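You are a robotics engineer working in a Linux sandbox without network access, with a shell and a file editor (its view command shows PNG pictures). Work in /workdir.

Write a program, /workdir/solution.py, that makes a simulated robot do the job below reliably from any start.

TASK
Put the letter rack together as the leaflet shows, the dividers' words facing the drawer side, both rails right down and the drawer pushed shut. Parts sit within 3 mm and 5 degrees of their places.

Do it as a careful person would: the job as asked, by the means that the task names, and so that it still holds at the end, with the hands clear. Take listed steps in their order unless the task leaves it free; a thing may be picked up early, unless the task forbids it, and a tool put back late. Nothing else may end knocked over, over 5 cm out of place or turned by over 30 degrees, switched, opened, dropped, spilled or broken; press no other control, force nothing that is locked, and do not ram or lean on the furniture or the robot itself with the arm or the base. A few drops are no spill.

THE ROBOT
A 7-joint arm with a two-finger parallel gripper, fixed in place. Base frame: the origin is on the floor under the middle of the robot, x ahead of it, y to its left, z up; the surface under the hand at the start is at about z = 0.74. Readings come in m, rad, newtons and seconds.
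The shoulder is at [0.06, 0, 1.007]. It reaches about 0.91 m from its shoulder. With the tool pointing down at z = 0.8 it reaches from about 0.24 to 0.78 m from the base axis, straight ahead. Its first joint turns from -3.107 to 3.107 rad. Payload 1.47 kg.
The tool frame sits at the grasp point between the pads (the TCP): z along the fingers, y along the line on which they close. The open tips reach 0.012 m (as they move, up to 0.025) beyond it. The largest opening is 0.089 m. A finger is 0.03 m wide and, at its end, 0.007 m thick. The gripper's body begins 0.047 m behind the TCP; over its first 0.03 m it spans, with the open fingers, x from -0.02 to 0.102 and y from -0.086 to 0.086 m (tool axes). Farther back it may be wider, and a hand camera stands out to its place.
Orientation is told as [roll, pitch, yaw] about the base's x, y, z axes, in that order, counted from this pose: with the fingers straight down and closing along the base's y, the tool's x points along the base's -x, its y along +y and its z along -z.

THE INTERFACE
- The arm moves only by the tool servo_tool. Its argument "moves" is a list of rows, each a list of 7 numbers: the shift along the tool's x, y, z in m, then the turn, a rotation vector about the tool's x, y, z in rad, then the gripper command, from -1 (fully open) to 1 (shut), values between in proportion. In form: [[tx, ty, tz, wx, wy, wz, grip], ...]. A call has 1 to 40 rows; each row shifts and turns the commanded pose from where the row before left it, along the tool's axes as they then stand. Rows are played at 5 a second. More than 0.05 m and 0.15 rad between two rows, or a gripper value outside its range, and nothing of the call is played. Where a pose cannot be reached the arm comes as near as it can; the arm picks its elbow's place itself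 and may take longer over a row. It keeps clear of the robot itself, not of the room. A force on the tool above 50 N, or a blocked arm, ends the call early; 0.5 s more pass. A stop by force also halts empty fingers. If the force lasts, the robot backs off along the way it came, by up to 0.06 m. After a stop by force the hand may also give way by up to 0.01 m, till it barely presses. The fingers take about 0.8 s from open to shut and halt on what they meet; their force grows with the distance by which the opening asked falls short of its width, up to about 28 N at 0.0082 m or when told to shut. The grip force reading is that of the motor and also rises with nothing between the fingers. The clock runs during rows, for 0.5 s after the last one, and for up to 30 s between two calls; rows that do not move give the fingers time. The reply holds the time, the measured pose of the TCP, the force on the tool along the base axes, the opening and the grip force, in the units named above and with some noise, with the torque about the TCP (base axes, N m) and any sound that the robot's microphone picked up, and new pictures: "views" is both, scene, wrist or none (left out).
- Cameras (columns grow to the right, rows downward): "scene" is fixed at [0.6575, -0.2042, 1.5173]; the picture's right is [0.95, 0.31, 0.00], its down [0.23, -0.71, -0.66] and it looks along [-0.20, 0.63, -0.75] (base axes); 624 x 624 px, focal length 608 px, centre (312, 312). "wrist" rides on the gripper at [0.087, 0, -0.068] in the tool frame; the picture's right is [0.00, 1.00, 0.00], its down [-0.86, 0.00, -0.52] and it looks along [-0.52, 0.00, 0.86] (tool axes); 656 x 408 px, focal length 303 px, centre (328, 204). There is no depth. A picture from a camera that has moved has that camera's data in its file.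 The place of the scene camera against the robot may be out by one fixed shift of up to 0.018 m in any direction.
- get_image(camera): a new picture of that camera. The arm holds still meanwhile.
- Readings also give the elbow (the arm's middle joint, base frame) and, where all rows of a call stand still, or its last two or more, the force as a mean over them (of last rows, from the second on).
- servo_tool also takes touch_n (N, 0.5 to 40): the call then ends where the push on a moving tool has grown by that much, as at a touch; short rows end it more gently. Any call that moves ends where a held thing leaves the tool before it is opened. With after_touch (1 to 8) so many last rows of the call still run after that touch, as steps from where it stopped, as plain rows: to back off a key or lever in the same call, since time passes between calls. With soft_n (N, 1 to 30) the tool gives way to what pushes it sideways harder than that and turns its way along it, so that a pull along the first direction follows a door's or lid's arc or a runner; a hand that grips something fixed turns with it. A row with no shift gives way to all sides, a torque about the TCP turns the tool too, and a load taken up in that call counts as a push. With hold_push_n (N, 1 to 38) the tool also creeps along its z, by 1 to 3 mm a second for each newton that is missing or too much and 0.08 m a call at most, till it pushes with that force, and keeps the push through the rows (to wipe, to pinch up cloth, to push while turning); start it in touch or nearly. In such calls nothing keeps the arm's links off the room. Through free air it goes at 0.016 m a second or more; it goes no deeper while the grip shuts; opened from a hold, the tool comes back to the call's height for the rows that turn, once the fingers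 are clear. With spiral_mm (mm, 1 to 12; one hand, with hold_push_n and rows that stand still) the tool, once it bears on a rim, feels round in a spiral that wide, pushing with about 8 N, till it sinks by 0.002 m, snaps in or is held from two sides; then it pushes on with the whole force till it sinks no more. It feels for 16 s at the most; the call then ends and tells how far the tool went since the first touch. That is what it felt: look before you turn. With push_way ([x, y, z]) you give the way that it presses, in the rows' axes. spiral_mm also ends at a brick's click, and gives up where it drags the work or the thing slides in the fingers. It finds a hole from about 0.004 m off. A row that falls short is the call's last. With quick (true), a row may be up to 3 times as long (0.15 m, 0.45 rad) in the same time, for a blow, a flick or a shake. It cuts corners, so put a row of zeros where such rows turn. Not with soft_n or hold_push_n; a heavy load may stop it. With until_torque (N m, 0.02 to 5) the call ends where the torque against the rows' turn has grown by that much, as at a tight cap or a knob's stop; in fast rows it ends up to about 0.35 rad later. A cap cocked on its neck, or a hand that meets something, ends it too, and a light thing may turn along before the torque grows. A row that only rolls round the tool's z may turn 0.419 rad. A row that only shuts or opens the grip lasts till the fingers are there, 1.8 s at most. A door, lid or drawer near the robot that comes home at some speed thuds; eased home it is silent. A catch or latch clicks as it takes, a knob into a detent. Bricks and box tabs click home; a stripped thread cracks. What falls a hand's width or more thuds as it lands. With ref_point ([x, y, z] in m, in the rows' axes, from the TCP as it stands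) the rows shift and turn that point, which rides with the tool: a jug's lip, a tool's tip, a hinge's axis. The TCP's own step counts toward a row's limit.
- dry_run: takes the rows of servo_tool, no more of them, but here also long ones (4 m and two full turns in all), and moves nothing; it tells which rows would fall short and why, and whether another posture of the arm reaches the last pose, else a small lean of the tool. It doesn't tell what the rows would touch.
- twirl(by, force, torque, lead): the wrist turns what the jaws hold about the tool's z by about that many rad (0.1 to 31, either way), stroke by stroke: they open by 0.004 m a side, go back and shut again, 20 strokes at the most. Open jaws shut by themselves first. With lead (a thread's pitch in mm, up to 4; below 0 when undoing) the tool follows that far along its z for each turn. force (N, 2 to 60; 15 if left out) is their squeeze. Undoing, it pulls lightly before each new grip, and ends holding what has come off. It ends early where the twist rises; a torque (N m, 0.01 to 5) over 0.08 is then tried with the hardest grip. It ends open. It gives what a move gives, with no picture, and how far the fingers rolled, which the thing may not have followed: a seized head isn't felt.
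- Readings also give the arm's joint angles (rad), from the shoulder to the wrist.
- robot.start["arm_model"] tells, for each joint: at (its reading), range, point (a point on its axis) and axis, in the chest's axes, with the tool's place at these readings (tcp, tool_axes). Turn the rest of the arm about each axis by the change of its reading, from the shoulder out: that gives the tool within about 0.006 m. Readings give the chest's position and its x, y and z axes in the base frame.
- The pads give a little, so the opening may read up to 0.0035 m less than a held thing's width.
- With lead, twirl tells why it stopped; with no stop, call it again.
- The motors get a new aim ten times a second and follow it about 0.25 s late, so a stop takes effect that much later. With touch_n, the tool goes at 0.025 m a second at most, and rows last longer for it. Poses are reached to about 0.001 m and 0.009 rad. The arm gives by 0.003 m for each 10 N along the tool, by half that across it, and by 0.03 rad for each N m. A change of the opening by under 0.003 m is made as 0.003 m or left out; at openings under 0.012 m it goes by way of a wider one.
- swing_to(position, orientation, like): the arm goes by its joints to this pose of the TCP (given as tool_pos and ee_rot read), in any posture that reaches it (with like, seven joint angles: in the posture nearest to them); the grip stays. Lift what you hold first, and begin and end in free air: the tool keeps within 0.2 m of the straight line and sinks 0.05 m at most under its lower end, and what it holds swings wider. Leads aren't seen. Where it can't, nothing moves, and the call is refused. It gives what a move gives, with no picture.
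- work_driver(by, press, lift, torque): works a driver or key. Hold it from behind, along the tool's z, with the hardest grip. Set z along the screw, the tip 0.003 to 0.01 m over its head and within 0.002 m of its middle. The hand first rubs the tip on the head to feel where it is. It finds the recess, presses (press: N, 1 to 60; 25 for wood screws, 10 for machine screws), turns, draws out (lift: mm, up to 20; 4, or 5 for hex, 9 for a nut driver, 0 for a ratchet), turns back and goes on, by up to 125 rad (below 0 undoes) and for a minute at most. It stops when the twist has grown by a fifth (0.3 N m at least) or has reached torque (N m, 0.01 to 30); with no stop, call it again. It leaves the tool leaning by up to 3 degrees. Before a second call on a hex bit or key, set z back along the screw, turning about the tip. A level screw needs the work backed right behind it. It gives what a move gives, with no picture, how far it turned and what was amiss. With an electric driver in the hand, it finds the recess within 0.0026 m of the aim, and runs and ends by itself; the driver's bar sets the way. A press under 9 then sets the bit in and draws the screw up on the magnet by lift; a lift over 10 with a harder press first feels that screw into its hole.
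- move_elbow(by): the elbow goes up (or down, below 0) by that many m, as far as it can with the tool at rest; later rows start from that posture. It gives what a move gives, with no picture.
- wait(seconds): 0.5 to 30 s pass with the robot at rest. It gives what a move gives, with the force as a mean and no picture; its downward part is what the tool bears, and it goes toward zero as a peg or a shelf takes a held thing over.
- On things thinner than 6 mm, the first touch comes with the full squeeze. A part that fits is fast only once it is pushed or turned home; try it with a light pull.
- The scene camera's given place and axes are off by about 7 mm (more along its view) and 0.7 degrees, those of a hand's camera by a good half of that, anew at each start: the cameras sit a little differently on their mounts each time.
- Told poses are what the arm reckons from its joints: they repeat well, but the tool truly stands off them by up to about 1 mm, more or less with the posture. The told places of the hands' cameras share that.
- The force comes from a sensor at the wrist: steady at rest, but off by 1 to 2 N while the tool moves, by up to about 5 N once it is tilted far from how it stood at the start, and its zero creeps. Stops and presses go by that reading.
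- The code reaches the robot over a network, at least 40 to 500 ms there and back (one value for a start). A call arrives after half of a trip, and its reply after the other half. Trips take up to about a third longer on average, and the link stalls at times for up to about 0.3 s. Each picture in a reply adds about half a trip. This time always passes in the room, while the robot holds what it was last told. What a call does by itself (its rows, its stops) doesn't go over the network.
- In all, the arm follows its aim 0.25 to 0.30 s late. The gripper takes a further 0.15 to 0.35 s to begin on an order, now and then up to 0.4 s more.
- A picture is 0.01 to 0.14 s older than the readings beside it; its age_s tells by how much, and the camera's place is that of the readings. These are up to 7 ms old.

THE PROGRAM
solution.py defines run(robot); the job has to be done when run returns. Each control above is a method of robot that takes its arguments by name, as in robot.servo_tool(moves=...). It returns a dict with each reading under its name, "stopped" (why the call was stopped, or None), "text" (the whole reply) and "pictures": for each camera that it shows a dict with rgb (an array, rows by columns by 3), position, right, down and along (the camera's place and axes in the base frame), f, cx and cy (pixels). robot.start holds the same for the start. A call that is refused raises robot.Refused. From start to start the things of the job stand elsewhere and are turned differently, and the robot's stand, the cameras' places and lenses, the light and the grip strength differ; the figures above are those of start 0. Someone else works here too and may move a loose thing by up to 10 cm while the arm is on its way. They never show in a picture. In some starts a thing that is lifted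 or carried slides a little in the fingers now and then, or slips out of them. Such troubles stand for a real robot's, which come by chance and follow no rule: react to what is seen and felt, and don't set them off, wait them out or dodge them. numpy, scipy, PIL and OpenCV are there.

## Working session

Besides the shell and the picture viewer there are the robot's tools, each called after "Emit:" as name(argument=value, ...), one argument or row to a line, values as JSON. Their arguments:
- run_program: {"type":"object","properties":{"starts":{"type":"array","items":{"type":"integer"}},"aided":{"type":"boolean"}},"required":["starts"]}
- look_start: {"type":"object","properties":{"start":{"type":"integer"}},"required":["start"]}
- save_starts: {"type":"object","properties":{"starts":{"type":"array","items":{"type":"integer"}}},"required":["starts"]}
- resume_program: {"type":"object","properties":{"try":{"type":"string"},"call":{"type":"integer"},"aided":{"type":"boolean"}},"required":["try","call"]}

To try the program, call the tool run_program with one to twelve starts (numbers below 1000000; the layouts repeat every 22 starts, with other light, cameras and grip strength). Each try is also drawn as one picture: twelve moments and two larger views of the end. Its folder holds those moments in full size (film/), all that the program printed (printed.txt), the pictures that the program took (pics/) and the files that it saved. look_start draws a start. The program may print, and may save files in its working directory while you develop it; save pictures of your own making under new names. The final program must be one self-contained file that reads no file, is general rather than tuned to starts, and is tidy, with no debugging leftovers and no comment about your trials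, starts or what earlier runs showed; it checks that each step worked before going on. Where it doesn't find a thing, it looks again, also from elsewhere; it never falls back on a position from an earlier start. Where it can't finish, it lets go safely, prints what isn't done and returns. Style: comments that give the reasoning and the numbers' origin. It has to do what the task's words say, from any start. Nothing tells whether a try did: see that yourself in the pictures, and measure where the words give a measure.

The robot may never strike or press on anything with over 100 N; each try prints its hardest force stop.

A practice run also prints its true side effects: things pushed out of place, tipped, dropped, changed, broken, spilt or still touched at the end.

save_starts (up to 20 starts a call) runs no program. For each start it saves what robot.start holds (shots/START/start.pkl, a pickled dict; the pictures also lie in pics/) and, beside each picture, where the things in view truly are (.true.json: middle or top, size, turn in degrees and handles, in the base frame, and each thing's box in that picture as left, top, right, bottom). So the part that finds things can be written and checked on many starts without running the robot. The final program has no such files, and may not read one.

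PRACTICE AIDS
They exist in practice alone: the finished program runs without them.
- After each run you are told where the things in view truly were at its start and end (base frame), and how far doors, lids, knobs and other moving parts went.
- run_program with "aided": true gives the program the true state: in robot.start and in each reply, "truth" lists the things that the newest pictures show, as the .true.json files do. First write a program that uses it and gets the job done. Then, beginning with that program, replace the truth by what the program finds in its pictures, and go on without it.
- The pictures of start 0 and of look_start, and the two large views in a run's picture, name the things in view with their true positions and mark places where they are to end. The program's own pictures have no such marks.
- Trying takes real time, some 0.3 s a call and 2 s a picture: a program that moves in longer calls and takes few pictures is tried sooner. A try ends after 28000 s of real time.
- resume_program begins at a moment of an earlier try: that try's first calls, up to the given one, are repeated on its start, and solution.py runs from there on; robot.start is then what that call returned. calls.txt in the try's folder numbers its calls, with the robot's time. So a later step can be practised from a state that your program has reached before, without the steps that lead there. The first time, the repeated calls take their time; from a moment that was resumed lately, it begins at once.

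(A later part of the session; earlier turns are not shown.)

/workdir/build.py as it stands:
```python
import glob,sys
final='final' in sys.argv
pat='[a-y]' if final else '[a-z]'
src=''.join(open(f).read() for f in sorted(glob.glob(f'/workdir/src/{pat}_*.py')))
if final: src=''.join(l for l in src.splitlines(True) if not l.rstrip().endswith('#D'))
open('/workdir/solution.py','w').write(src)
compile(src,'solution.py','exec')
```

```bash
cd /workdir && cat src/i_job.py src/z_dev.py; cat w/sum.sh; cat w/t17.py; cat w/t15.py; cat w/drill_drop.py
```

```text
# ----------------------------------------------------------------------------
# The leaflet's steps 2 to 8.
# ----------------------------------------------------------------------------

MOST_STEPS = 150                              # the job takes about 25 if nothing goes wrong
MOST_MISHAPS = 8                              # with any one part


class Job(Handling):
    def __init__(self, robot):
        super().__init__(robot)
        self.tray_shift = np.zeros(3)         # how far the hand has slid the dividers' tray
        self.finished = False

    def fetch(self, part):
        """Take a part for putting it in; if no grasp suits as it stands, set it up first."""
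        unread = part in self.dividers and part not in self.read
        if unread:
            self.face_robot(part)
        if part is self.cup:
            self.square_cup()
        hold = self.choose(part, part.at) if tilt(part.at) < 15 * DEG else None
        if hold is None:
            return self.set_up(part)
        print(f"  room {self.most / MM:.1f}", self.arm.to_polar(part.at @ hold.pose)) #D
        view = self.inspect(part, hold)
        if unread and not self.read_words(part, view) or part is self.cup and not self.tell_ends([view]):
            return
        self.take(part, hold)
        self.lift(part)

    # -- dividers -------------------------------------------------------------

    def read_words(self, divider, view):
        """Find the face with the words, which run just under the top. If that is not the
        -y face, turn the divider's pose round and tell that it was wrong."""
        side = np.sign(carry(inverse(divider.at), self.eyes.camera(view)[:3, 3])[1])
        top = divider.shape.skin[:, 2].max() / MM
        band = np.stack(np.meshgrid(np.arange(-28, 29), 3 * side, top - np.arange(8, 22)), -1)[0]
        points = carry(divider.at, band * MM)
        seen = self.eyes.in_sight(view, points.reshape(-1, 3), self.things)
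        if seen.mean() < 0.5:
            raise Trouble(f"the face of the {divider.name} is hidden")
        # Letters change within 3 mm along the line; a shadow or a gleam hardly does.
        grey = np.log(sample(view.rgb, self.eyes.project(view, points)[0])[..., 1])
        ripple = np.abs(grey - ndimage.median_filter(grey, (9, 1))).ravel()[seen]
        print(f"  words {np.percentile(ripple, 90):.3f} seen {seen.mean():.2f} side {side}") #D
        as_thought = (np.percentile(ripple, 90) > 0.06) == (side < 0)
        if not as_thought:
            divider.at = divider.at @ turn(z=np.pi)
        self.read.add(divider)
        return as_thought

    def shift_tray(self, way):
        """Slide the dividers' tray by the nearest divider in it."""
        arm = self.arm
        handle = min(self.waiting, key=lambda divider: arm.bearing(divider.at[:3, 3])[1])
        holds = [hold._replace(pose=shift(z=-6 * MM) @ hold.pose) for hold in handle.grasps]
        hold = max(holds, key=lambda each: (self.room_to_take(handle, handle.at, each),
                                            -abs(arm.to_polar(handle.at @ each.pose)[5])))
        self.inspect(handle, hold)
        self.take(handle, hold)
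        start = arm.aim
        arm.nudge(way, pace=4 * MM)
        print("  tray shifted", way / MM, arm.stopped, arm.force, arm.reply["wrist_torque"], arm.opening) #D
        self.let_go(handle)
        gone = (arm.aim - start)[:3, 3] * [1, 1, 0]
        self.tray_shift += gone
        for thing in (self.trays[0], *self.waiting):
            if thing is not handle:
                thing.at = shift(*gone) @ thing.at
        self.withdraw()
        spin = arm.to_polar(arm.aim)[5]
        views = [self.look_at(carry(self.trays[0].at, 0.05 * UP), 0.32, each, 0.3) for each in (spin, 0)]
        for divider in self.waiting:
            if self.measure(divider, views, UPRIGHT, 0.72) < 0.58:
                self.lose(divider)

    def put_divider(self, divider):
        arm, slot = self.arm, divider.seats[0]

        def corner_at(depth, short=5, slant=5 * DEG):
            """One corner of the tab goes in first, short of the slot's end."""
            return slot @ shift((40 - short) * MM, 0, (TAB - depth) * MM) @ turn(y=slant) @ shift(-40 * MM)

        self.line_up(divider, corner_at(-3), (40, 0, 0), [1])
        self.ease_in(divider, -UP, 5.5 * MM, [(0, y, 0) for y in (2, -2, 3.5, -3.5, 5, -5)])
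        # The other corner meets the base when this one is 7 mm in, whether the divider has slid or not.
        arm.feel(shift(z=-10 * MM) @ arm.aim, force=3, pace=1 * MM)
        print("  down", self.off(divider, corner_at(7)), bool(arm.stopped), arm.force - arm.free_force) #D
        arm.nudge(2.5 * MM * UP)
        # With the low corner against the slot's end, the other one is sure to clear its own.
        lengthwise = self.base.at[:3, 0]
        if arm.feel(shift(*12 * MM * lengthwise) @ arm.aim, force=3, pace=1 * MM):
            raise Trouble(f"the {divider.name} is not in its slot")
        print("  at the end", self.off(divider, corner_at(4.5, 0)), bool(arm.stopped), arm.force - arm.free_force) #D
        felt = shift(*1.5 * MM * lengthwise) @ arm.aim @ inverse(self.hand_for(divider, corner_at(4.5, 0)))
        path = [corner_at(4.5, 0), corner_at(5, 0, 0), slot @ shift(z=-3 * MM)]
        arm.feel(*[felt @ self.hand_for(divider, place) for place in path], force=13, pace=1.5 * MM)
        print("  in", self.off(divider, slot), felt[2, 3] / MM, bool(arm.stopped), arm.force - arm.free_force) #D
        # Caught on the slot's rim, it would stand 7 mm high.
        if self.off(divider, slot)[2] - felt[2, 3] / MM > 3.5 or not self.grips():
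            raise Trouble(f"the {divider.name} does not go down")
        self.let_go(divider)
        self.withdraw()
        self.check(divider, [self.look()])

    # -- rails ----------------------------------------------------------------

    def put_rail(self, rail):
        arm, seat = self.arm, self.seat_for(rail)
        self.line_up(rail, shift(z=33 * MM) @ seat, (0, 0, 0), [0, 1])
        # At 28 mm over its seat it enters the dividers' notches, at 14 mm they enter its
        # own. Those are chamfered, so a firmer push centres it.
        self.ease_in(rail, -UP, 10 * MM, [(x, 0, 0) for x in (2, -2, 3.5, -3.5, 5, -5)])
        self.ease_in(rail, -UP, 14 * MM, [(0, y, 0) for y in (2, -2, 4, -4, 6, -6)], force=7)
        print("  in", self.off(rail, rail.short @ seat), arm.stopped, arm.force - arm.free_force) #D
        self.let_go(rail)
        arm.nudge(25 * MM * UP, pace=8 * MM)
        # It mostly drops by itself; the shut fingers press it right down.
        arm.open_to(0)
        above = arm.aim
        arm.feel(shift(z=-24 * MM) @ above, force=12, pace=1.5 * MM)
        tips = carry(inverse(self.base.at) @ arm.tool, hand_shape(0).skin)[:, 2].min() / MM #D
        print("  pressed", tips - BASE_TOP - RAIL_TOP, bool(arm.stopped), arm.force - arm.free_force) #D
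        arm.move(above, shift(z=50 * MM) @ above, pace=12 * MM)
        self.check(rail, [self.look()])

    # -- drawer ---------------------------------------------------------------

    def drawer_in_mouth(self):
        x, y, z = self.off(self.drawer, DRAWER_SEAT)[:3]
        return abs(x) < 3 and -65 < y < 3 and abs(z) < 5

    def put_drawer(self, drawer):
        """Slide the drawer half way in; from there it has to be pushed."""
        arm = self.arm
        # Its back end starts 4 mm off the opening, in the middle of its 1 mm of play in height.
        self.line_up(drawer, DRAWER_SEAT @ shift(0, -84 * MM, 0.5 * MM), (0, DRAWER_BACK, 0), [0, 2])
        inward, lined = self.base.at[:3, 1], arm.aim
        try:
            self.ease_in(drawer, inward, 10 * MM,
                         [(0, 0, 1.5), (0, 0, -1.5), (2, 0, -1.5), (2, 0, 1.5), (-2, 0, 1.5), (-2, 0, -1.5)])
            print("  entered", self.off(drawer, DRAWER_SEAT), arm.force - arm.free_force) #D
            arm.nudge(30 * MM * inward, pace=2 * MM, soft_n=2, touch_n=8)
            arm.aim = arm.tool
            print("  in", self.off(drawer, DRAWER_SEAT), bool(arm.stopped), arm.force - arm.free_force) #D
            if self.off(drawer, DRAWER_SEAT)[1] < -58 or not self.grips():
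                raise Trouble("the drawer does not go in")
        except Trouble:
            # Lifted from here, it would pry up the base.
            arm.move(shift(*-4 * MM * inward) @ lined, pace=2 * MM)
            raise
        self.let_go(drawer)
        arm.nudge(45 * MM * UP, pace=10 * MM)

    def shut_drawer(self, drawer):
        """Push on the front plate with a fingertip on each side of the knob."""
        arm = self.arm
        inward, shut = self.base.at[:3, 1], self.base.at @ DRAWER_SEAT
        pushes = [grasp(0, DRAWER_FACE - 5 - 15, 13, 28, spin).pose for spin in (90, -90)]
        push = max(pushes, key=lambda T: (self.clearance([shut @ T], 28 * MM, drawer),
                                          -abs(arm.to_polar(shut @ T)[5] - arm.to_polar(arm.aim)[5])))
        arm.open_to(28 * MM)
        behind = shut @ shift(y=(self.off(drawer, DRAWER_SEAT)[1] - 8) * MM) @ push
        self.travel(shift(z=45 * MM) @ behind)
        if not arm.feel(behind):
            self.lose(drawer)
            raise Trouble("the fingers met something in front of the drawer")
        arm.feel(shift(*4 * MM * inward) @ shut @ push, force=4, pace=2 * MM)
        print("  shut", between(shut, arm.tool @ inverse(push)) / UNITS, bool(arm.stopped), arm.force - arm.free_force) #D
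        back = shift(*-8 * MM * inward) @ arm.aim
        arm.move(back, shift(z=70 * MM) @ back, pace=10 * MM)
        self.check(drawer, [self.look_at_front()])

    def look_at_front(self):
        front = carry(self.base.at, np.array([MOUTH_X / 2, -BASE_Y, BASE_TOP]) * MM)
        return self.look_from(front, 0.28, -self.base.at[:3, 1])

    def find_drawer(self, drawer):
        """Most of the drawer may be hidden in the base, so that is tried first."""
        if size(drawer.last - (self.base.at @ DRAWER_SEAT)[:3, 3]) < 0.08:
            views = [self.look_at_front()]
            self.measure_base(views)
            drawer.at = self.base.at @ DRAWER_SEAT
            outs = [shift(y=-out * MM) for out in range(0, 66, 5)]
            if self.measure(drawer, views, SEATED / [4, 1, 4, 2, 4, 4], 0.75, outs) > 0.55:
                return
            drawer.at = None
        self.find(drawer)

    # -- pen cup --------------------------------------------------------------

    def square_cup(self):
        """The cup is round, so its x is chosen: outward if it stands, upward if it lies."""
        at = self.cup.at
        toward = UP if size(at[:2, 2]) > TOPPLED else (at[:3, 3] - self.arm.shoulder) * [1, 1, 0]
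        self.cup.at = at @ turn(z=np.angle(flat(toward @ at[:3, :3])))

    def put_cup(self, cup):
        arm, seat = self.arm, self.seat_for(cup)
        self.line_up(cup, shift(z=(RECESS_DEPTH + 4) * MM) @ seat, (0, 0, 0), [0, 1])
        self.ease_in(cup, -UP, 5.5 * MM, [(4, 0, 0), (0, 4, 0), (-4, 0, 0), (0, -4, 0)])
        arm.feel(shift(z=-10 * MM) @ arm.aim, force=4, pace=1 * MM)
        print("  in", self.off(cup, seat), bool(arm.stopped), arm.force - arm.free_force) #D
        if not self.grips():
            raise Trouble("the pen cup has left the fingers")
        self.let_go(cup)
        self.withdraw(70 * MM)
        self.check(cup, [self.look()])

    # -- the whole job --------------------------------------------------------

    def check_all(self):
        """A last look from two sides, which also leaves the hand high above the rack."""
        self.arm.open_to(FULL_OPENING)
        views = [self.look_at_front(), self.look_from(carry(self.base.at, 0.07 * UP), 0.32, self.base.at[:3, 0])]
        for part in self.parts:
            self.check(part, views)
        self.finished = True

    def next_step(self):
        """The next thing to do, with its arguments. The parts go in in the leaflet's order."""
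        lost = [thing for thing in self.things if thing.at is None and thing not in self.seats]
        part = self.next_part
        if self.floor is None:
            return self.find_all,
        if lost:
            if lost[0] is self.trays[0]:
                return self.place_tray,
            return self.find_drawer if lost[0] is self.drawer else self.find, lost[0]
        if self.unsure:
            return self.review,
        if part is None:
            return self.check_all,
        if part.held:
            put = (self.put_divider if part in self.dividers else self.put_rail if part in self.rails
                   else self.put_drawer if part is self.drawer else self.put_cup)
            return self.set_down if self.askew else put, part
        if self.in_place(part):
            return self.seats.update, {part: part.seats[0]}
        if part is self.drawer and self.drawer_in_mouth():
            return self.shut_drawer, part
        if part in self.dividers and any(rail in self.seats for rail in self.rails):
            raise Trouble(f"the rails hold the {part.name} down")
        if self.pulls < MOST_PULLS and self.drawer not in self.seats and self.cramped():
            return self.bring_base,
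        if part in self.waiting:
            if self.arm.bearing(part.at[:3, 3])[1] > UPRIGHT_REACH + 2 * MM:
                way = self.tray_pull()
                # The first 6 mm only take up the play of the divider in its groove.
                return self.shift_tray, way * (1 + 6 * MM / size(way))
            # The tray has to end within 5 cm of where it stood.
            if size(self.tray_shift) > 35 * MM and self.dividers[1] in self.seats:
                return self.shift_tray, -self.tray_shift
        return self.fetch, part

    def back_off(self):
        """After a mishap: note what has left the hand, and draw back."""
        arm = self.arm
        arm.move(rest=3)
        self.askew = True
        if self.load and self.grips():
            arm.move(self.within_reach(shift(z=40 * MM) @ arm.aim), pace=5 * MM)
            return
        if self.load:
            self.lose(self.load)
        self.unsure = True
        if arm.opening > 2 * MM:
            arm.open_to(arm.opening + RELEASE)
        if self.lowest(arm.aim) < RACK_TOP:
            self.withdraw(40 * MM)

    def work(self):
        mishaps = Counter()
        for _ in range(MOST_STEPS):
            try:
                action, *arguments = self.next_step()
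                self.announce(action, arguments) #D
                action(*arguments)
            except (Trouble, self.arm.robot.Refused) as trouble:
                print("Mishap:", trouble)
                # A search that fails has already looked everywhere.
                mishaps[len(self.seats)] += 3 if "to be seen" in str(trouble) else 1
                self.back_off()
            if self.finished or mishaps[len(self.seats)] >= MOST_MISHAPS:
                return

    def give_up(self):
        """Put down what is held, take the hand clear, and tell what is missing."""
        part = self.load
        if part:
            try:
                self.set_down(part)
            except Trouble:
                self.arm.feel(shift(z=-self.lowest(self.arm.aim)) @ self.arm.aim, force=3)
                self.let_go(part)
                self.withdraw()
        self.rise()
        missing = [part.name for part in self.parts if part not in self.seats]
        print("Not done:", "not seen in place: " + ", ".join(missing) if missing else "the last check")


def run(robot):
    job = Job(robot)
    job.work()
    if not job.finished:
        job.give_up()


import pickle, sys, time, traceback, builtins, glob, os
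_log=open('dev.txt','w'); _calls=[]; _print=builtins.print
np.set_printoptions(linewidth=200,suppress=True,precision=3)
def print(*a):
    _print('%3d'%len(_calls),*a,file=_log,flush=True)
class _Robot:
    def __init__(s,r): s.r=r; s.start=r.start; s.Refused=r.Refused
    def __getattr__(s,n):
        def f(**k):
            r=getattr(s.r,n)(**k); _calls.append((n,k,r)); return r
        return f
_run=run; _jobs=[]; _init=Job.__init__; _fits=[]
def _i(s,r):
    if r.start['t']>0:
        st=pickle.load(open('/workdir/shots/0/start.pkl','rb'))
        r.start={**st,**r.start,'pictures':st['pictures']}
    _init(s,r); _jobs.append(s)
Job.__init__=_i
_look=Job.look
def _l(s):
    v=_look(s); v.call=len(_calls); return v
_lose=Job.lose
def _lo(s,t):
    print('  LOSE',t.name,'held' if t.held else '', None if t.at is None else (t.place(s.arm.tool)[:3,3]-[0,0,s.table])/MM); _lose(s,t)
Job.lose=_lo
Job.look=_l
_fit=Eyes.fit
def _f(s,loose,views,*a,**k):
    before={t.name:(None if t.at is None else t.at.copy(),t.held) for t in s.things}
    q=_fit(s,loose,views,*a,**k)
    _fits.append(dict(call=len(_calls),views=[v.call for v in views],loose={t.name:l for t,l in loose.items()},before=before,after={t.name:(None if t.at is None else t.at.copy(),t.held) for t in s.things},seats={t.name:v for t,v in s.things[0].riders.items()},mount=s.mount.copy(),q=q,args=(a,k)))
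    return q
Eyes.fit=_f
def run(robot):
    t0=time.time()
    try: _run(_Robot(robot))
    except Exception: print(traceback.format_exc()); _print('CRASH')
    j=_jobs[0]
    print('real %.0f cpu %.0f sim %.0f'%(time.time()-t0,time.process_time(),j.arm.reply['t']),'FINISHED' if j.finished else 'unfinished')
    pickle.dump(dict(start=robot.start,calls=_calls,fits=_fits,wood=j.wood,lens=j.eyes.lens,things={t.name:(t.at,t.held) for t in j.things}),open('log.pkl','wb'))
exec(open('/workdir/w/state.py').read())
def _do(s,action,a):
    r=s.arm.reply
    pickle.dump(dump_state(s),open('check_%.1f_%d.pkl'%(r['t'],round(r['tool_pos'][0]*1e4)),'wb'))
    print('STEP',action.__name__,*[getattr(x,'name',x) for x in a if not isinstance(x,dict)],'t',r['t'])
Job.announce=_do
_w=Job.work
def _work(s):
    r=s.arm.robot.start
    if r['t']>0:
        hits=glob.glob('/workdir/runs/*/check_%.1f_%d.pkl'%(r['t'],round(r['tool_pos'][0]*1e4)))
        if not hits:
            run_,call_=open('/workdir/w/resume.txt').read().split()
            t_=[l.split()[-1] for l in open(f'/workdir/runs/{run_}/dev.txt') if 'STEP' in l and l.split()[0]==call_][-1]
            hits=glob.glob(f'/workdir/runs/{run_}/check_{float(t_):.1f}_*.pkl')
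        c=pickle.load(open(sorted(hits)[0],'rb'))
        print('resumed',sorted(hits)[0],r['t'],between(c['arm']['aim'],s.arm.tool)/UNITS)
        load_state(s,c)
    _w(s)
Job.work=_work
if os.path.exists('/workdir/w/drill.py'): exec(open('/workdir/w/drill.py').read())
#!/bin/bash
# sum.sh RUN : troubles and ends of all starts of a run
for d in /workdir/runs/$1_start*; do echo "== ${d##*/} $(grep -c 'STEP bring' $d/dev.txt) pulls; $(tail -1 $d/dev.txt)"; grep 'DROP\|set up\|Mishap\|Not done\|found\|Error\|set down \[\|cup end' $d/dev.txt | sed -E 's/the commanded pose.*//; s/the force on the tool changed.*/touch/; s/the hand was stopped on its way/stopped/; s/([0-9]\.[0-9]{2})[0-9]+/\1/g; s/  +/ /g; s/(found [a-z ]+)\[[^]]*\]/\1/' | grep -v "Mishap: the held thing" | cut -c1-120 | awk '{k=$0; sub(/^ *[0-9]+/,"",k); gsub(/[-0-9.]+/,"",k); if (k ~ /Mishap/ && ++n[k]>2) {if(n[k]==3) print "..."; stop=1}; if(!stop||k~/Not done/) print}'; done
from ck import *
import lib
cases=[('027',23,108),('027',23,136),('027',33,154),('024',31,396),('024',31,413),('027',26,105),('027',36,109)]
name='pen cup'
W0=list(COLOURS['white'])
for run,st,c in cases:
    steps=[int(l.split()[0]) for l in open(f'/workdir/runs/{run}_start{st}/dev.txt') if 'STEP find' in l and int(l.split()[0])<c]
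    L,J,view,state=checkpoint(f'{run}_start{st}',steps[-1])
    f=[f for f in L['fits'] if f['call']>=c and len(f['views'])==3][0]; views=[view(v) for v in f['views']]
    t=J.cup; mid=t.last; o=[]
    for white in (W0,[(0,1,0,.07),(-1,0,0,.03),(0,0,1,-.1)]):
        COLOURS['white']=white
        t.at=None
        g=J.eyes.hunt(t.shape,views,[J.floor.mask(v) for v in views],J.floor.space(mid,.2),6); qs=[]
        for T,s in g:
            t.at=T; qs.append((J.eyes.fit({t:ANYHOW},views,(6,4,3,2,1.5))[0],s,tilt(t.at)/DEG))
        k=int(np.argmax([q[0] for q in qs])); o.append("#%d %.2f %.2f %3.0f n%d/%d"%(k,*qs[k],sum(q[0]>.78 for q in qs),len(qs)))
    print(st,c,' | '.join(o),flush=True)
from ck import *
import lib
cases=[('027',25,54,'drawer'),('027',25,81,'drawer'),('027',25,108,'drawer'),('027',26,37,'drawer'),('027',36,48,'drawer'),('027',33,80,'drawer'),('027',29,59,'drawer'),('027',23,47,'drawer'),('027',23,108,'pen cup'),('027',23,136,'pen cup'),('027',33,154,'pen cup'),('024',31,396,'pen cup')]
cases+=[('024',26,270,'first rail'),('024',23,282,'first rail'),('024',23,316,'first rail'),('024',23,55,'blue divider'),('024',23,70,'green divider'),('024',26,127,'red divider'),('024',28,97,'green divider'),('024',28,297,'first rail'),('024',28,377,'second rail'),('024',30,154,'green divider'),('024',31,196,'first rail'),('024',27,71,'blue divider')]
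import builtins
for run,st,c,name in cases:
    steps=[int(l.split()[0]) for l in open(f'/workdir/runs/{run}_start{st}/dev.txt') if 'STEP find' in l and int(l.split()[0])<c]
    L,J,view,state=checkpoint(f'{run}_start{st}',steps[-1])
    f=[f for f in L['fits'] if f['call']>=c and len(f['views'])==3][0]; views=[view(v) for v in f['views']]
    t=[t for t in J.things if t.name==name][0]; mid=f['before'][name][0][:3,3]
    t.at=None; t0=time.time(); out=[]; lib.print=lambda *a:out.append(a[0])
    ok=J.confirm(t,views,J.all_guesses(t,views,mid,.2),ANYHOW)
    print(st,c,out[-1],ok and (round(tilt(t.at)/DEG),round((t.at[2,3]-J.table)/MM)),'%.0fs'%(time.time()-t0),flush=True)
_seed=int(os.getcwd().split('start')[-1].split('_')[0])
_rng=np.random.default_rng(_seed)
_names=['blue divider','green divider','yellow divider','red divider','first rail','second rail','drawer','pen cup']
_todo={_names[k]:_rng.uniform(0.05,1) for k in _rng.choice(8,3,replace=False)}
print('DRILL',_todo)
_travel=Job.travel
def _tr(self,goal):
    p=self.load
    if p and p.name in _todo and not self.askew and (self.arm.robot.start['t']==0 or 0):
        path=self.route(goal); k=max(1,int(_todo.pop(p.name)*len(path)))
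        self.arm.feel(*path[:k],force=8,pace=35*MM)
        self.arm.open_to(self.width+5*MM); self.arm.open_to(0)
        print('DROP',p.name,k,len(path),(p.place(self.arm.tool)[:3,3]-[0,0,self.table])/MM)
        raise Trouble('the held thing left the tool')
    _travel(self,goal)
Job.travel=_tr
```

```bash
cd /workdir && rm -f w/drill.py && cp -r src src_ctx9 && python build.py && cd w && timeout 560 python t15.py
```

```text
25 54   confirm drawer: [0.16 0.16 0.15 0.15] 0.29 0.55 False 10s
25 81   confirm drawer: [0.16 0.16 0.16 0.15] 0.29 0.56 False 9s
25 108   confirm drawer: [0.61 0.58 0.57 0.34] 0.68 0.90 (38, 36) 9s
26 37   confirm drawer: [0.48 0.47 0.11 0.1 ] 0.54 0.88 (11, 7) 6s
36 48   confirm drawer: [0.47 0.31 0.26 0.25] 0.54 0.87 (10, 14) 8s
33 80   confirm drawer: [0.52 0.45 0.32 0.28] 0.62 0.84 (0, 46) 10s
29 59   confirm drawer: [0.52 0.51 0.4  0.39] 0.61 0.86 (0, 6) 10s
23 47   confirm drawer: [0.52 0.42 0.11 0.11] 0.59 0.89 (0, 0) 7s
23 108   confirm pen cup: [0.56 0.47 0.33 0.32] 0.57 0.97 (30, 13) 10s
23 136   confirm pen cup: [0.55 0.32 0.2  0.18] 0.57 0.96 (29, 12) 5s
33 154   confirm pen cup: [0.51 0.49 0.34 0.25] 0.62 0.83 (22, 14) 6s
31 396   confirm pen cup: [0.22 0.21 0.18 0.18] 0.33 0.67 False 12s
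26 270   confirm first rail: [0.76 0.76 0.47 0.25] 0.84 0.91 (90, 74) 6s
23 282   confirm first rail: [0.53 0.53 0.53 0.5 ] 0.62 0.86 (34, 68) 8s
23 316   confirm first rail: [0.53 0.52 0.51 0.49] 0.64 0.83 (35, 68) 8s
23 55   confirm blue divider: [0.78 0.76 0.75 0.74] 0.89 0.88 (118, 94) 9s
23 70   confirm green divider: [0.4  0.36 0.32 0.19] 0.54 0.73 (10, 8) 9s
26 127   confirm red divider: [0.9  0.77 0.27 0.27] 0.95 0.94 (84, 16) 9s
28 97   confirm green divider: [0.93 0.93 0.24 0.2 ] 0.98 0.95 (99, 25) 10s
28 297   confirm first rail: [0.46 0.2  0.18 0.17] 0.52 0.89 (8, 13) 8s
28 377   confirm second rail: [0.53 0.46 0.18 0.16] 0.63 0.85 (1, 6) 8s
30 154   confirm green divider: [0.88 0.87 0.79 0.78] 0.99 0.89 (115, 54) 9s
31 196   confirm first rail: [0.6  0.53 0.18 0.16] 0.63 0.95 (0, 0) 9s
27 71   confirm blue divider: [0.61 0.56 0.53 0.32] 0.76 0.81 (90, 3) 10s
```

Emit:
run_program(
  starts=[100,101,102,103,104,105,106,107,108,109,110,111],
)

```text
start 100: the program ran to its end; ended at 832 s after 280 calls; force stops 0; side effects: none; picture: runs/028_start100/film.png
truly, at the start (base frame, m): letter rack base middle [0.537, 0.468, 0.761], turned 99.0 degrees; red divider middle [0.255, 0.621, 0.784], turned -52.0 degrees; yellow divider middle [0.211, 0.587, 0.794], turned -52.0 degrees; green divider middle [0.341, 0.689, 0.804], turned -52.0 degrees; blue divider middle [0.298, 0.655, 0.814], turned -52.0 degrees; notched rail middle [0.654, 0.294, 0.766], turned 31.0 degrees; notched rail middle [0.68, 0.252, 0.766], turned 31.0 degrees; pen cup middle [0.791, 0.232, 0.783], turned -59.0 degrees; stamp drawer middle [0.685, 0.167, 0.759], turned -59.0 degrees
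truly, at the end (base frame, m): letter rack base middle [0.471, 0.339, 0.761], turned -154.0 degrees; red divider middle [0.483, 0.394, 0.807], turned -154.0 degrees; yellow divider middle [0.496, 0.368, 0.817], turned -154.0 degrees; green divider middle [0.51, 0.341, 0.827], turned -154.0 degrees; blue divider middle [0.523, 0.314, 0.837], turned -154.0 degrees; notched rail middle [0.566, 0.385, 0.802], turned 116.0 degrees; notched rail middle [0.44, 0.323, 0.802], turned 116.0 degrees; pen cup middle [0.404, 0.284, 0.812], turned -31.0 degrees; stamp drawer middle [0.38, 0.332, 0.761], turned -154.0 degrees; fittings tray middle [0.703, 0.242, 0.749], turned -59.0 degrees; divider tray middle [0.288, 0.645, 0.749], turned -52.0 degrees

start 101: the program ran to its end; ended at 1735 s after 621 calls; force stops 0; side effects: none; picture: runs/028_start101/film.png
truly, at the start (base frame, m): letter rack base middle [0.705, 0.002, 0.761], turned -17.0 degrees; red divider middle [0.624, 0.26, 0.784], turned -95.0 degrees; yellow divider middle [0.57, 0.265, 0.794], turned -95.0 degrees; green divider middle [0.734, 0.25, 0.804], turned -95.0 degrees; blue divider middle [0.679, 0.255, 0.814], turned -95.0 degrees; notched rail middle [0.647, -0.225, 0.766], turned 13.0 degrees; notched rail middle [0.658, -0.274, 0.766], turned 13.0 degrees; pen cup middle [0.757, -0.329, 0.783], turned -77.0 degrees; stamp drawer middle [0.636, -0.356, 0.759], turned -77.0 degrees; divider tray middle [0.664, 0.257, 0.749], turned -95.0 degrees
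truly, at the end (base frame, m): letter rack base middle [0.626, 0.041, 0.761], turned 0.0 degrees; red divider middle [0.591, -0.004, 0.807], turned 0.0 degrees; yellow divider middle [0.591, 0.026, 0.817], turned 0.0 degrees; green divider middle [0.591, 0.056, 0.827], turned 0.0 degrees; blue divider middle [0.59, 0.086, 0.837], turned 1.0 degrees; notched rail middle [0.661, 0.042, 0.802], turned 91.0 degrees; notched rail middle [0.521, 0.041, 0.802], turned 91.0 degrees; pen cup middle [0.711, 0.062, 0.812], turned -51.0 degrees; stamp drawer middle [0.711, 0.008, 0.761], turned 0.0 degrees; leaflet middle [0.961, 0.007, 0.873], turned -91.0 degrees; divider tray middle [0.638, 0.248, 0.749], turned -95.0 degrees; fittings tray middle [0.677, -0.291, 0.749], turned -77.0 degrees

start 102: the program ran to its end; ended at 716 s after 252 calls; force stops 0; side effects: none; picture: runs/028_start102/film.png
truly, at the start (base frame, m): letter rack base middle [0.641, 0.045, 0.761], turned 166.0 degrees; red divider middle [0.631, 0.311, 0.784], turned -76.0 degrees; yellow divider middle [0.578, 0.297, 0.794], turned -76.0 degrees; green divider middle [0.738, 0.338, 0.804], turned -76.0 degrees; blue divider middle [0.684, 0.324, 0.814], turned -76.0 degrees; notched rail middle [0.67, -0.182, 0.766], turned -3.0 degrees; notched rail middle [0.667, -0.232, 0.766], turned -3.0 degrees; pen cup middle [0.749, -0.311, 0.783], turned -93.0 degrees; stamp drawer middle [0.625, -0.305, 0.759], turned -93.0 degrees
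truly, at the end (base frame, m): letter rack base middle [0.598, -0.024, 0.761], turned -165.0 degrees; red divider middle [0.62, 0.029, 0.807], turned -165.0 degrees; yellow divider middle [0.628, 0.0, 0.817], turned -165.0 degrees; green divider middle [0.636, -0.03, 0.827], turned -165.0 degrees; blue divider middle [0.643, -0.058, 0.837], turned -165.0 degrees; notched rail middle [0.699, 0.003, 0.802], turned -75.0 degrees; notched rail middle [0.564, -0.034, 0.802], turned 105.0 degrees; pen cup middle [0.521, -0.066, 0.812], turned -77.0 degrees; stamp drawer middle [0.507, -0.014, 0.761], turned -165.0 degrees; fittings tray middle [0.681, -0.253, 0.749], turned -93.0 degrees

start 103: the program ran to its end; ended at 785 s after 280 calls; force stops 0; side effects: none; picture: runs/028_start103/film.png
truly, at the start (base frame, m): letter rack base middle [0.537, 0.416, 0.761], turned -123.0 degrees; red divider middle [0.32, 0.573, 0.784], turned -49.0 degrees; yellow divider middle [0.279, 0.537, 0.794], turned -49.0 degrees; green divider middle [0.402, 0.646, 0.804], turned -49.0 degrees; blue divider middle [0.361, 0.609, 0.814], turned -49.0 degrees; notched rail middle [0.656, 0.259, 0.766], turned 52.0 degrees; notched rail middle [0.695, 0.228, 0.766], turned 52.0 degrees; pen cup middle [0.807, 0.249, 0.783], turned -38.0 degrees; stamp drawer middle [0.73, 0.151, 0.759], turned -38.0 degrees; fittings tray middle [0.72, 0.228, 0.749], turned -38.0 degrees
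truly, at the end (base frame, m): letter rack base middle [0.512, 0.326, 0.761], turned -120.0 degrees; red divider middle [0.491, 0.38, 0.807], turned -120.0 degrees; yellow divider middle [0.517, 0.365, 0.817], turned -120.0 degrees; green divider middle [0.543, 0.349, 0.827], turned -120.0 degrees; blue divider middle [0.568, 0.334, 0.837], turned -120.0 degrees; notched rail middle [0.494, 0.297, 0.802], turned 150.0 degrees; notched rail middle [0.565, 0.417, 0.802], turned -30.0 degrees; pen cup middle [0.486, 0.243, 0.812], turned -14.0 degrees; stamp drawer middle [0.44, 0.27, 0.761], turned -120.0 degrees; fittings tray middle [0.72, 0.228, 0.749], turned -38.0 degrees

start 104: the program ran to its end; ended at 746 s after 283 calls; force stops 0; side effects: none; picture: runs/028_start104/film.png
truly, at the start (base frame, m): letter rack base middle [0.469, 0.467, 0.761], turned -33.0 degrees; red divider middle [0.237, 0.64, 0.784], turned -46.0 degrees; yellow divider middle [0.197, 0.601, 0.794], turned -46.0 degrees; green divider middle [0.315, 0.717, 0.804], turned -46.0 degrees; blue divider middle [0.276, 0.678, 0.814], turned -46.0 degrees; notched rail middle [0.64, 0.326, 0.766], turned 40.0 degrees; notched rail middle [0.672, 0.287, 0.766], turned 40.0 degrees; pen cup middle [0.785, 0.283, 0.783], turned -50.0 degrees; stamp drawer middle [0.69, 0.204, 0.759], turned -50.0 degrees
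truly, at the end (base frame, m): letter rack base middle [0.442, 0.402, 0.761], turned -65.0 degrees; red divider middle [0.386, 0.415, 0.807], turned -65.0 degrees; yellow divider middle [0.414, 0.427, 0.817], turned -65.0 degrees; green divider middle [0.441, 0.44, 0.827], turned -65.0 degrees; blue divider middle [0.468, 0.453, 0.837], turned -65.0 degrees; notched rail middle [0.457, 0.371, 0.802], turned 25.0 degrees; notched rail middle [0.397, 0.497, 0.802], turned -155.0 degrees; pen cup middle [0.497, 0.334, 0.812], turned -38.0 degrees; stamp drawer middle [0.447, 0.312, 0.761], turned -65.0 degrees; fittings tray middle [0.696, 0.281, 0.749], turned -50.0 degrees; leaflet middle [0.599, 0.704, 0.873], turned -52.0 degrees

start 105: the program ran to its end; ended at 383 s after 120 calls; force stops 0; side effects: none; picture: runs/028_start105/film.png
truly, at the start (base frame, m): letter rack base middle [0.513, 0.386, 0.761], turned 66.0 degrees; red divider middle [0.296, 0.573, 0.784], turned -53.0 degrees; yellow divider middle [0.252, 0.54, 0.794], turned -53.0 degrees; green divider middle [0.384, 0.638, 0.804], turned -53.0 degrees; blue divider middle [0.34, 0.606, 0.814], turned -53.0 degrees; notched rail middle [0.672, 0.249, 0.766], turned 47.0 degrees; notched rail middle [0.709, 0.215, 0.766], turned 47.0 degrees; pen cup middle [0.822, 0.227, 0.783], turned -43.0 degrees; stamp drawer middle [0.738, 0.135, 0.759], turned -43.0 degrees
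truly, at the end (base frame, m): letter rack base middle [0.43, 0.334, 0.761], turned 71.0 degrees; red divider middle [0.296, 0.573, 0.784], turned -53.0 degrees; yellow divider middle [0.252, 0.54, 0.794], turned -53.0 degrees; green divider middle [0.384, 0.638, 0.804], turned -53.0 degrees; blue divider middle [0.291, 0.349, 0.743], turned 73.0 degrees; notched rail middle [0.672, 0.249, 0.766], turned 47.0 degrees; notched rail middle [0.709, 0.215, 0.766], turned 47.0 degrees; pen cup middle [0.822, 0.227, 0.783], turned -43.0 degrees; stamp drawer middle [0.738, 0.135, 0.759], turned -43.0 degrees

start 106: the program ran to its end; ended at 693 s after 271 calls; force stops 0; side effects: none; picture: runs/028_start106/film.png
truly, at the start (base frame, m): letter rack base middle [0.547, 0.423, 0.761], turned -111.0 degrees; red divider middle [0.306, 0.569, 0.784], turned -33.0 degrees; yellow divider middle [0.276, 0.523, 0.794], turned -33.0 degrees; green divider middle [0.366, 0.662, 0.804], turned -33.0 degrees; blue divider middle [0.336, 0.616, 0.814], turned -33.0 degrees; notched rail middle [0.672, 0.284, 0.766], turned 40.0 degrees; notched rail middle [0.704, 0.246, 0.766], turned 40.0 degrees; pen cup middle [0.817, 0.243, 0.783], turned -50.0 degrees; stamp drawer middle [0.722, 0.163, 0.759], turned -50.0 degrees; divider tray middle [0.328, 0.603, 0.749], turned -33.0 degrees
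truly, at the end (base frame, m): letter rack base middle [0.511, 0.337, 0.761], turned -119.0 degrees; red divider middle [0.488, 0.389, 0.807], turned -118.0 degrees; yellow divider middle [0.515, 0.375, 0.817], turned -118.0 degrees; green divider middle [0.541, 0.361, 0.827], turned -118.0 degrees; blue divider middle [0.568, 0.346, 0.837], turned -118.0 degrees; notched rail middle [0.561, 0.429, 0.802], turned 152.0 degrees; notched rail middle [0.495, 0.306, 0.802], turned -28.0 degrees; pen cup middle [0.489, 0.253, 0.812], turned -44.0 degrees; stamp drawer middle [0.441, 0.278, 0.761], turned -119.0 degrees; fittings tray middle [0.728, 0.24, 0.749], turned -50.0 degrees

start 107: the program ran to its end; ended at 909 s after 250 calls; force stops 0; side effects: none; picture: runs/028_start107/film.png
truly, at the start (base frame, m): letter rack base middle [0.591, 0.392, 0.761], turned -138.0 degrees; red divider middle [0.325, 0.556, 0.784], turned -41.0 degrees; yellow divider middle [0.289, 0.515, 0.794], turned -41.0 degrees; green divider middle [0.397, 0.639, 0.804], turned -41.0 degrees; blue divider middle [0.361, 0.598, 0.814], turned -41.0 degrees; notched rail middle [0.682, 0.267, 0.766], turned 46.0 degrees; notched rail middle [0.718, 0.233, 0.766], turned 46.0 degrees; pen cup middle [0.831, 0.242, 0.783], turned -44.0 degrees; stamp drawer middle [0.745, 0.153, 0.759], turned -44.0 degrees; divider tray middle [0.351, 0.586, 0.749], turned -41.0 degrees
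truly, at the end (base frame, m): letter rack base middle [0.529, 0.297, 0.761], turned -130.0 degrees; red divider middle [0.517, 0.353, 0.807], turned -130.0 degrees; yellow divider middle [0.54, 0.333, 0.817], turned -130.0 degrees; green divider middle [0.563, 0.314, 0.827], turned -130.0 degrees; blue divider middle [0.586, 0.295, 0.837], turned -130.0 degrees; notched rail middle [0.635, 0.271, 0.753], turned 46.0 degrees; notched rail middle [0.597, 0.377, 0.802], turned -40.0 degrees; pen cup middle [0.831, 0.242, 0.783], turned -44.0 degrees; stamp drawer middle [0.745, 0.152, 0.759], turned -44.0 degrees; divider tray middle [0.336, 0.559, 0.749], turned -41.0 degrees

start 108: the program ran to its end; ended at 1261 s after 403 calls; force stops 0; side effects: none; picture: runs/028_start108/film.png
truly, at the start (base frame, m): letter rack base middle [0.548, 0.414, 0.761], turned -7.0 degrees; red divider middle [0.32, 0.575, 0.784], turned -20.0 degrees; yellow divider middle [0.301, 0.524, 0.794], turned -20.0 degrees; green divider middle [0.357, 0.679, 0.804], turned -20.0 degrees; blue divider middle [0.338, 0.627, 0.814], turned -20.0 degrees; notched rail middle [0.679, 0.253, 0.766], turned 50.0 degrees; notched rail middle [0.718, 0.221, 0.766], turned 50.0 degrees; pen cup middle [0.83, 0.239, 0.783], turned -40.0 degrees; stamp drawer middle [0.75, 0.143, 0.759], turned -40.0 degrees; fittings tray middle [0.743, 0.22, 0.749], turned -40.0 degrees
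truly, at the end (base frame, m): letter rack base middle [0.508, 0.334, 0.761], turned -49.0 degrees; red divider middle [0.451, 0.331, 0.807], turned -49.0 degrees; yellow divider middle [0.474, 0.35, 0.817], turned -49.0 degrees; green divider middle [0.496, 0.37, 0.827], turned -49.0 degrees; blue divider middle [0.519, 0.39, 0.837], turned -49.0 degrees; notched rail middle [0.439, 0.413, 0.802], turned 41.0 degrees; notched rail middle [0.531, 0.308, 0.802], turned 41.0 degrees; pen cup middle [0.239, 0.412, 0.764], turned -135.0 degrees; stamp drawer middle [0.538, 0.248, 0.761], turned -49.0 degrees; divider tray middle [0.334, 0.613, 0.749], turned -20.0 degrees

start 109: the program ran to its end; ended at 960 s after 329 calls; force stops 0; side effects: none; picture: runs/028_start109/film.png
truly, at the start (base frame, m): letter rack base middle [0.616, 0.422, 0.761], turned -52.0 degrees; red divider middle [0.324, 0.553, 0.784], turned -48.0 degrees; yellow divider middle [0.283, 0.516, 0.794], turned -48.0 degrees; green divider middle [0.405, 0.627, 0.804], turned -48.0 degrees; blue divider middle [0.365, 0.59, 0.814], turned -48.0 degrees; notched rail middle [0.71, 0.235, 0.766], turned 37.0 degrees; notched rail middle [0.74, 0.195, 0.766], turned 37.0 degrees; pen cup middle [0.853, 0.186, 0.783], turned -53.0 degrees; stamp drawer middle [0.754, 0.112, 0.759], turned -53.0 degrees; divider tray middle [0.353, 0.58, 0.749], turned -48.0 degrees
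truly, at the end (base frame, m): letter rack base middle [0.513, 0.33, 0.761], turned -112.0 degrees; red divider middle [0.484, 0.379, 0.807], turned -112.0 degrees; yellow divider middle [0.512, 0.368, 0.817], turned -111.0 degrees; green divider middle [0.54, 0.357, 0.827], turned -111.0 degrees; blue divider middle [0.568, 0.346, 0.837], turned -111.0 degrees; notched rail middle [0.551, 0.427, 0.802], turned -22.0 degrees; notched rail middle [0.501, 0.297, 0.802], turned -22.0 degrees; pen cup middle [0.499, 0.243, 0.812], turned -36.0 degrees; stamp drawer middle [0.45, 0.263, 0.761], turned -112.0 degrees; fittings tray middle [0.764, 0.188, 0.749], turned -53.0 degrees; divider tray middle [0.34, 0.559, 0.749], turned -47.0 degrees

start 110: the program ran to its end; ended at 786 s after 266 calls; force stops 0; side effects: none; picture: runs/028_start110/film.png
truly, at the start (base frame, m): letter rack base middle [0.561, 0.433, 0.761], turned -20.0 degrees; red divider middle [0.319, 0.574, 0.784], turned -48.0 degrees; yellow divider middle [0.278, 0.537, 0.794], turned -48.0 degrees; green divider middle [0.401, 0.647, 0.804], turned -48.0 degrees; blue divider middle [0.36, 0.61, 0.814], turned -48.0 degrees; notched rail middle [0.665, 0.264, 0.766], turned 42.0 degrees; notched rail middle [0.698, 0.227, 0.766], turned 42.0 degrees; pen cup middle [0.811, 0.227, 0.783], turned -48.0 degrees; stamp drawer middle [0.719, 0.145, 0.759], turned -48.0 degrees; divider tray middle [0.349, 0.6, 0.749], turned -48.0 degrees
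truly, at the end (base frame, m): letter rack base middle [0.45, 0.322, 0.761], turned -95.0 degrees; red divider middle [0.408, 0.361, 0.807], turned -95.0 degrees; yellow divider middle [0.438, 0.358, 0.817], turned -95.0 degrees; green divider middle [0.468, 0.355, 0.827], turned -95.0 degrees; blue divider middle [0.497, 0.353, 0.837], turned -95.0 degrees; notched rail middle [0.459, 0.426, 0.802], turned 175.0 degrees; notched rail middle [0.447, 0.287, 0.802], turned 175.0 degrees; pen cup middle [0.462, 0.236, 0.812], turned -39.0 degrees; stamp drawer middle [0.408, 0.24, 0.761], turned -95.0 degrees; fittings tray middle [0.723, 0.222, 0.749], turned -48.0 degrees

start 111: the program ran to its end; ended at 775 s after 272 calls; force stops 0; side effects: none; picture: runs/028_start111/film.png
truly, at the start (base frame, m): letter rack base middle [0.683, 0.002, 0.761], turned -141.0 degrees; red divider middle [0.618, 0.302, 0.784], turned -106.0 degrees; yellow divider middle [0.565, 0.317, 0.794], turned -106.0 degrees; green divider middle [0.724, 0.272, 0.804], turned -106.0 degrees; blue divider middle [0.671, 0.287, 0.814], turned -106.0 degrees; notched rail middle [0.676, -0.21, 0.766], turned 1.0 degrees; notched rail middle [0.677, -0.26, 0.766], turned 1.0 degrees; pen cup middle [0.763, -0.334, 0.783], turned -89.0 degrees; stamp drawer middle [0.639, -0.336, 0.759], turned -89.0 degrees
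truly, at the end (base frame, m): letter rack base middle [0.622, -0.031, 0.761], turned -150.0 degrees; red divider middle [0.63, 0.026, 0.807], turned -150.0 degrees; yellow divider middle [0.645, 0.0, 0.817], turned -150.0 degrees; green divider middle [0.66, -0.026, 0.827], turned -150.0 degrees; blue divider middle [0.675, -0.052, 0.837], turned -150.0 degrees; notched rail middle [0.592, -0.047, 0.802], turned 120.0 degrees; notched rail middle [0.714, 0.022, 0.802], turned 120.0 degrees; pen cup middle [0.559, -0.09, 0.812], turned -72.0 degrees; stamp drawer middle [0.532, -0.043, 0.761], turned -150.0 degrees; fittings tray middle [0.692, -0.28, 0.749], turned -89.0 degrees; leaflet middle [0.948, -0.03, 0.873], turned -94.0 degrees; divider tray middle [0.631, 0.284, 0.749], turned -104.0 degrees
```

```bash
cd /workdir && w/sum.sh 028
```

```text
== 028_start100 3 pulls; 280 real 1019 cpu 46 sim 832 FINISHED
257 cup end 1 facing 0.89 spread 1.23
== 028_start101 5 pulls; 621 real 1832 cpu 128 sim 1735 FINISHED
 85 Mishap: the blue divider does not find its way in
 91 set down [-1.37 1.31 5.66 0.30 0.42 -0.16] [-0.12 -0.1 0.95]
152 Mishap: stopped (stopped in row 4: the held thing left the tool; 
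160 found green divider  25.54 98.11
168 set up: stage 1 width 28 [-65.91 25.62 26. ] [ 0.25 0.68 0.78 0.75 -0.20 1.09]
183 set down [-0.92 0.84 -0.22 -0.18 0.04 0.01] [-0.34 -0.3 1.55]
193 set up: stage 1 width 6 [-87.36 0. 11.66] [ 0.70 0.46 0.90 -0.00 0.01 -1.74]
205 set down [-1.36 1.08 0.07 -0.03 -0.17 0.11 ] [-0.25 -0.03 0.41]
215 set up: stage 1 width 6 [-87.36 0. 11.66] [ 0.77 0.49 0.90 -0.01 0.00 -1.82]
227 set down [-1.37 0.62 0.23 0.07 -0.21 0.04] [-0.02 -0.09 0.86]
237 set up: stage 0 width 6 [-88.17 0. 34.81] [ 0.77 0.51 0.89 0.95 0.09 -1.47]
250 set down [ 0.10 -0.33 1.74 -0.05 -0.30 -0.24] [-0.13 0.41 0.54]
267 found green divider  2.79 89.61
267 set up: stage 1 width 28 [-65.91 25.62 26. ] [ 0.94 0.46 0.76 -0.59 -0.50 -0.85]
281 set down [-1.06 0.87 0.01 -0.00 0.03 0.01] [0.11 0.38 0.8 ]
291 set up: stage 0 width 6 [-50.17 0. 102.81] [ 0.75 0.49 0.82 0.81 -0.52 0.98]
301 Mishap: stopped (stopped in row 3: the held thing left the tool; 
311 found green divider  91.66 119.24
319 set up: stage 1 width 6 [-87.36 0. 11.66] [ 0.80 0.51 0.90 -0.01 0.01 0.93]
331 set down [-0.95 0.31 -0.60 -0.16 -0.14 -0.09] [-0.52 -0.19 0.53]
341 set up: stage 0 width 6 [-20.45 0. 105.79] [ 0.80 0.48 0.79 0.62 -0.91 0.59]
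354 set down [ 0.67 0.84 0.99 -0.06 -0.04 0.03] [-0.3 0.03 0.96]
442 Mishap: the red divider does not find its way in
448 set down [ 1.18 1.11 12.43 0.13 0.18 0.19] [ 0.42 -0.26 -0.04]
545 Mishap: the fingers met something at the drawer
556 found drawer  5.27 0.84
598 cup end 1 facing 0.89 spread 1.17
== 028_start102 1 pulls; 252 real 873 cpu 44 sim 715 FINISHED
229 cup end 1 facing 0.88 spread 1.42
== 028_start103 1 pulls; 280 real 960 cpu 54 sim 785 FINISHED
 20 found fittings tray  0.24 0.06
257 cup end 1 facing 0.90 spread 1.08
== 028_start104 1 pulls; 283 real 876 cpu 54 sim 746 FINISHED
204 Mishap: the fingers met something at the drawer
215 found drawer  6.20 0.28
260 cup end 1 facing 0.88 spread 1.33
== 028_start105 1 pulls; 120 real 460 cpu 53 sim 382 unfinished
 18 Mishap: the fingers did not find the base's recess
 28 found base  -0.06 0.05
 45 Mishap: stopped (stopped in row 2: the held thing left the tool; 
 54 found blue divider  7.61 0.13
 73 Mishap: the blue divider was stopped on its way down
 79 set down [ 1.27 -0.10 17.26 0.17 -0.22 0.10] [0.16 0.16 0.97]
 96 found blue divider  2.55 89.67
 96 set up: stage 2 width 28 [ 64. -22.27 26. ] [ 1.04 0.34 0.76 -0.00 -0.00 0.23 ]
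105 Mishap: there is no room to set the blue divider down
107 Mishap: there is no room to set the blue divider down
...
120 Not done: not seen in place: blue divider, green divider, yellow divider, red divider, first rail, second rail, draw
== 028_start106 1 pulls; 271 real 864 cpu 43 sim 693 FINISHED
248 cup end 1 facing 0.90 spread 1.01
== 028_start107 1 pulls; 250 real 1085 cpu 177 sim 909 unfinished
167 Mishap: stopped (stopped in row 7: the held thing left the tool; 
193 Mishap: the second rail is not to be seen
220 Mishap: the second rail is not to be seen
...
250 Not done: not seen in place: second rail, drawer, pen cup
== 028_start108 2 pulls; 403 real 1364 cpu 65 sim 1261 unfinished
136 Mishap: the yellow divider does not find its way in
142 set down [-0.83 0.55 7.55 0.16 -0.54 -0.01] [-0.29 -0.18 1.19]
208 Mishap: stopped (stopped in row 2: the held thing left the tool; 
218 found first rail  6.06 0.19
313 cup end 1 facing 0.91 spread 1.06
317 Mishap: stopped (stopped in row 4: the held thing left the tool; 
327 found pen cup  30.04 88.47
327 cup end 1 facing 0.59 spread 0.34
335 set up: stage 0 width 48 [11.08 0. 59.98 ] [ 0.30 0.77 0.78 -0.59 -0.39 -0.99]
348 set down [-0.52 0.22 1.02 0. 0.14 -0.02] [0.09 0.03 1.05]
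364 cup end 1 facing 0.81 spread 0.16
364 set up: stage 1 width 48 [-11.75 0. 40.81] [ 0.04 0.53 0.77 -0.00 -0.90 0.00]
375 Mishap: stopped (out of reach)
378 Mishap: stopped (out of reach)
...
403 Not done: not seen in place: pen cup
== 028_start109 2 pulls; 329 real 1071 cpu 66 sim 960 FINISHED
 47 Mishap: the blue divider was stopped near its place
 53 set down [-0.39 -0.69 8.49 -0.19 0.21 0.15] [0.13 0.12 0.37]
 72 Mishap: stopped (stopped in row 6: the held thing left the tool; 
 81 found blue divider  1.91 1.41
260 Mishap: stopped (stopped in row 2: the held thing left the tool; 
270 found drawer  5.08 0.64
310 cup end 1 facing 0.90 spread 1.23
== 028_start110 2 pulls; 266 real 920 cpu 41 sim 786 FINISHED
246 cup end 1 facing 0.89 spread 1.14
== 028_start111 1 pulls; 272 real 889 cpu 45 sim 775 FINISHED
222 Mishap: the drawer is not in its place
249 cup end 1 facing 0.90 spread 1.14
```

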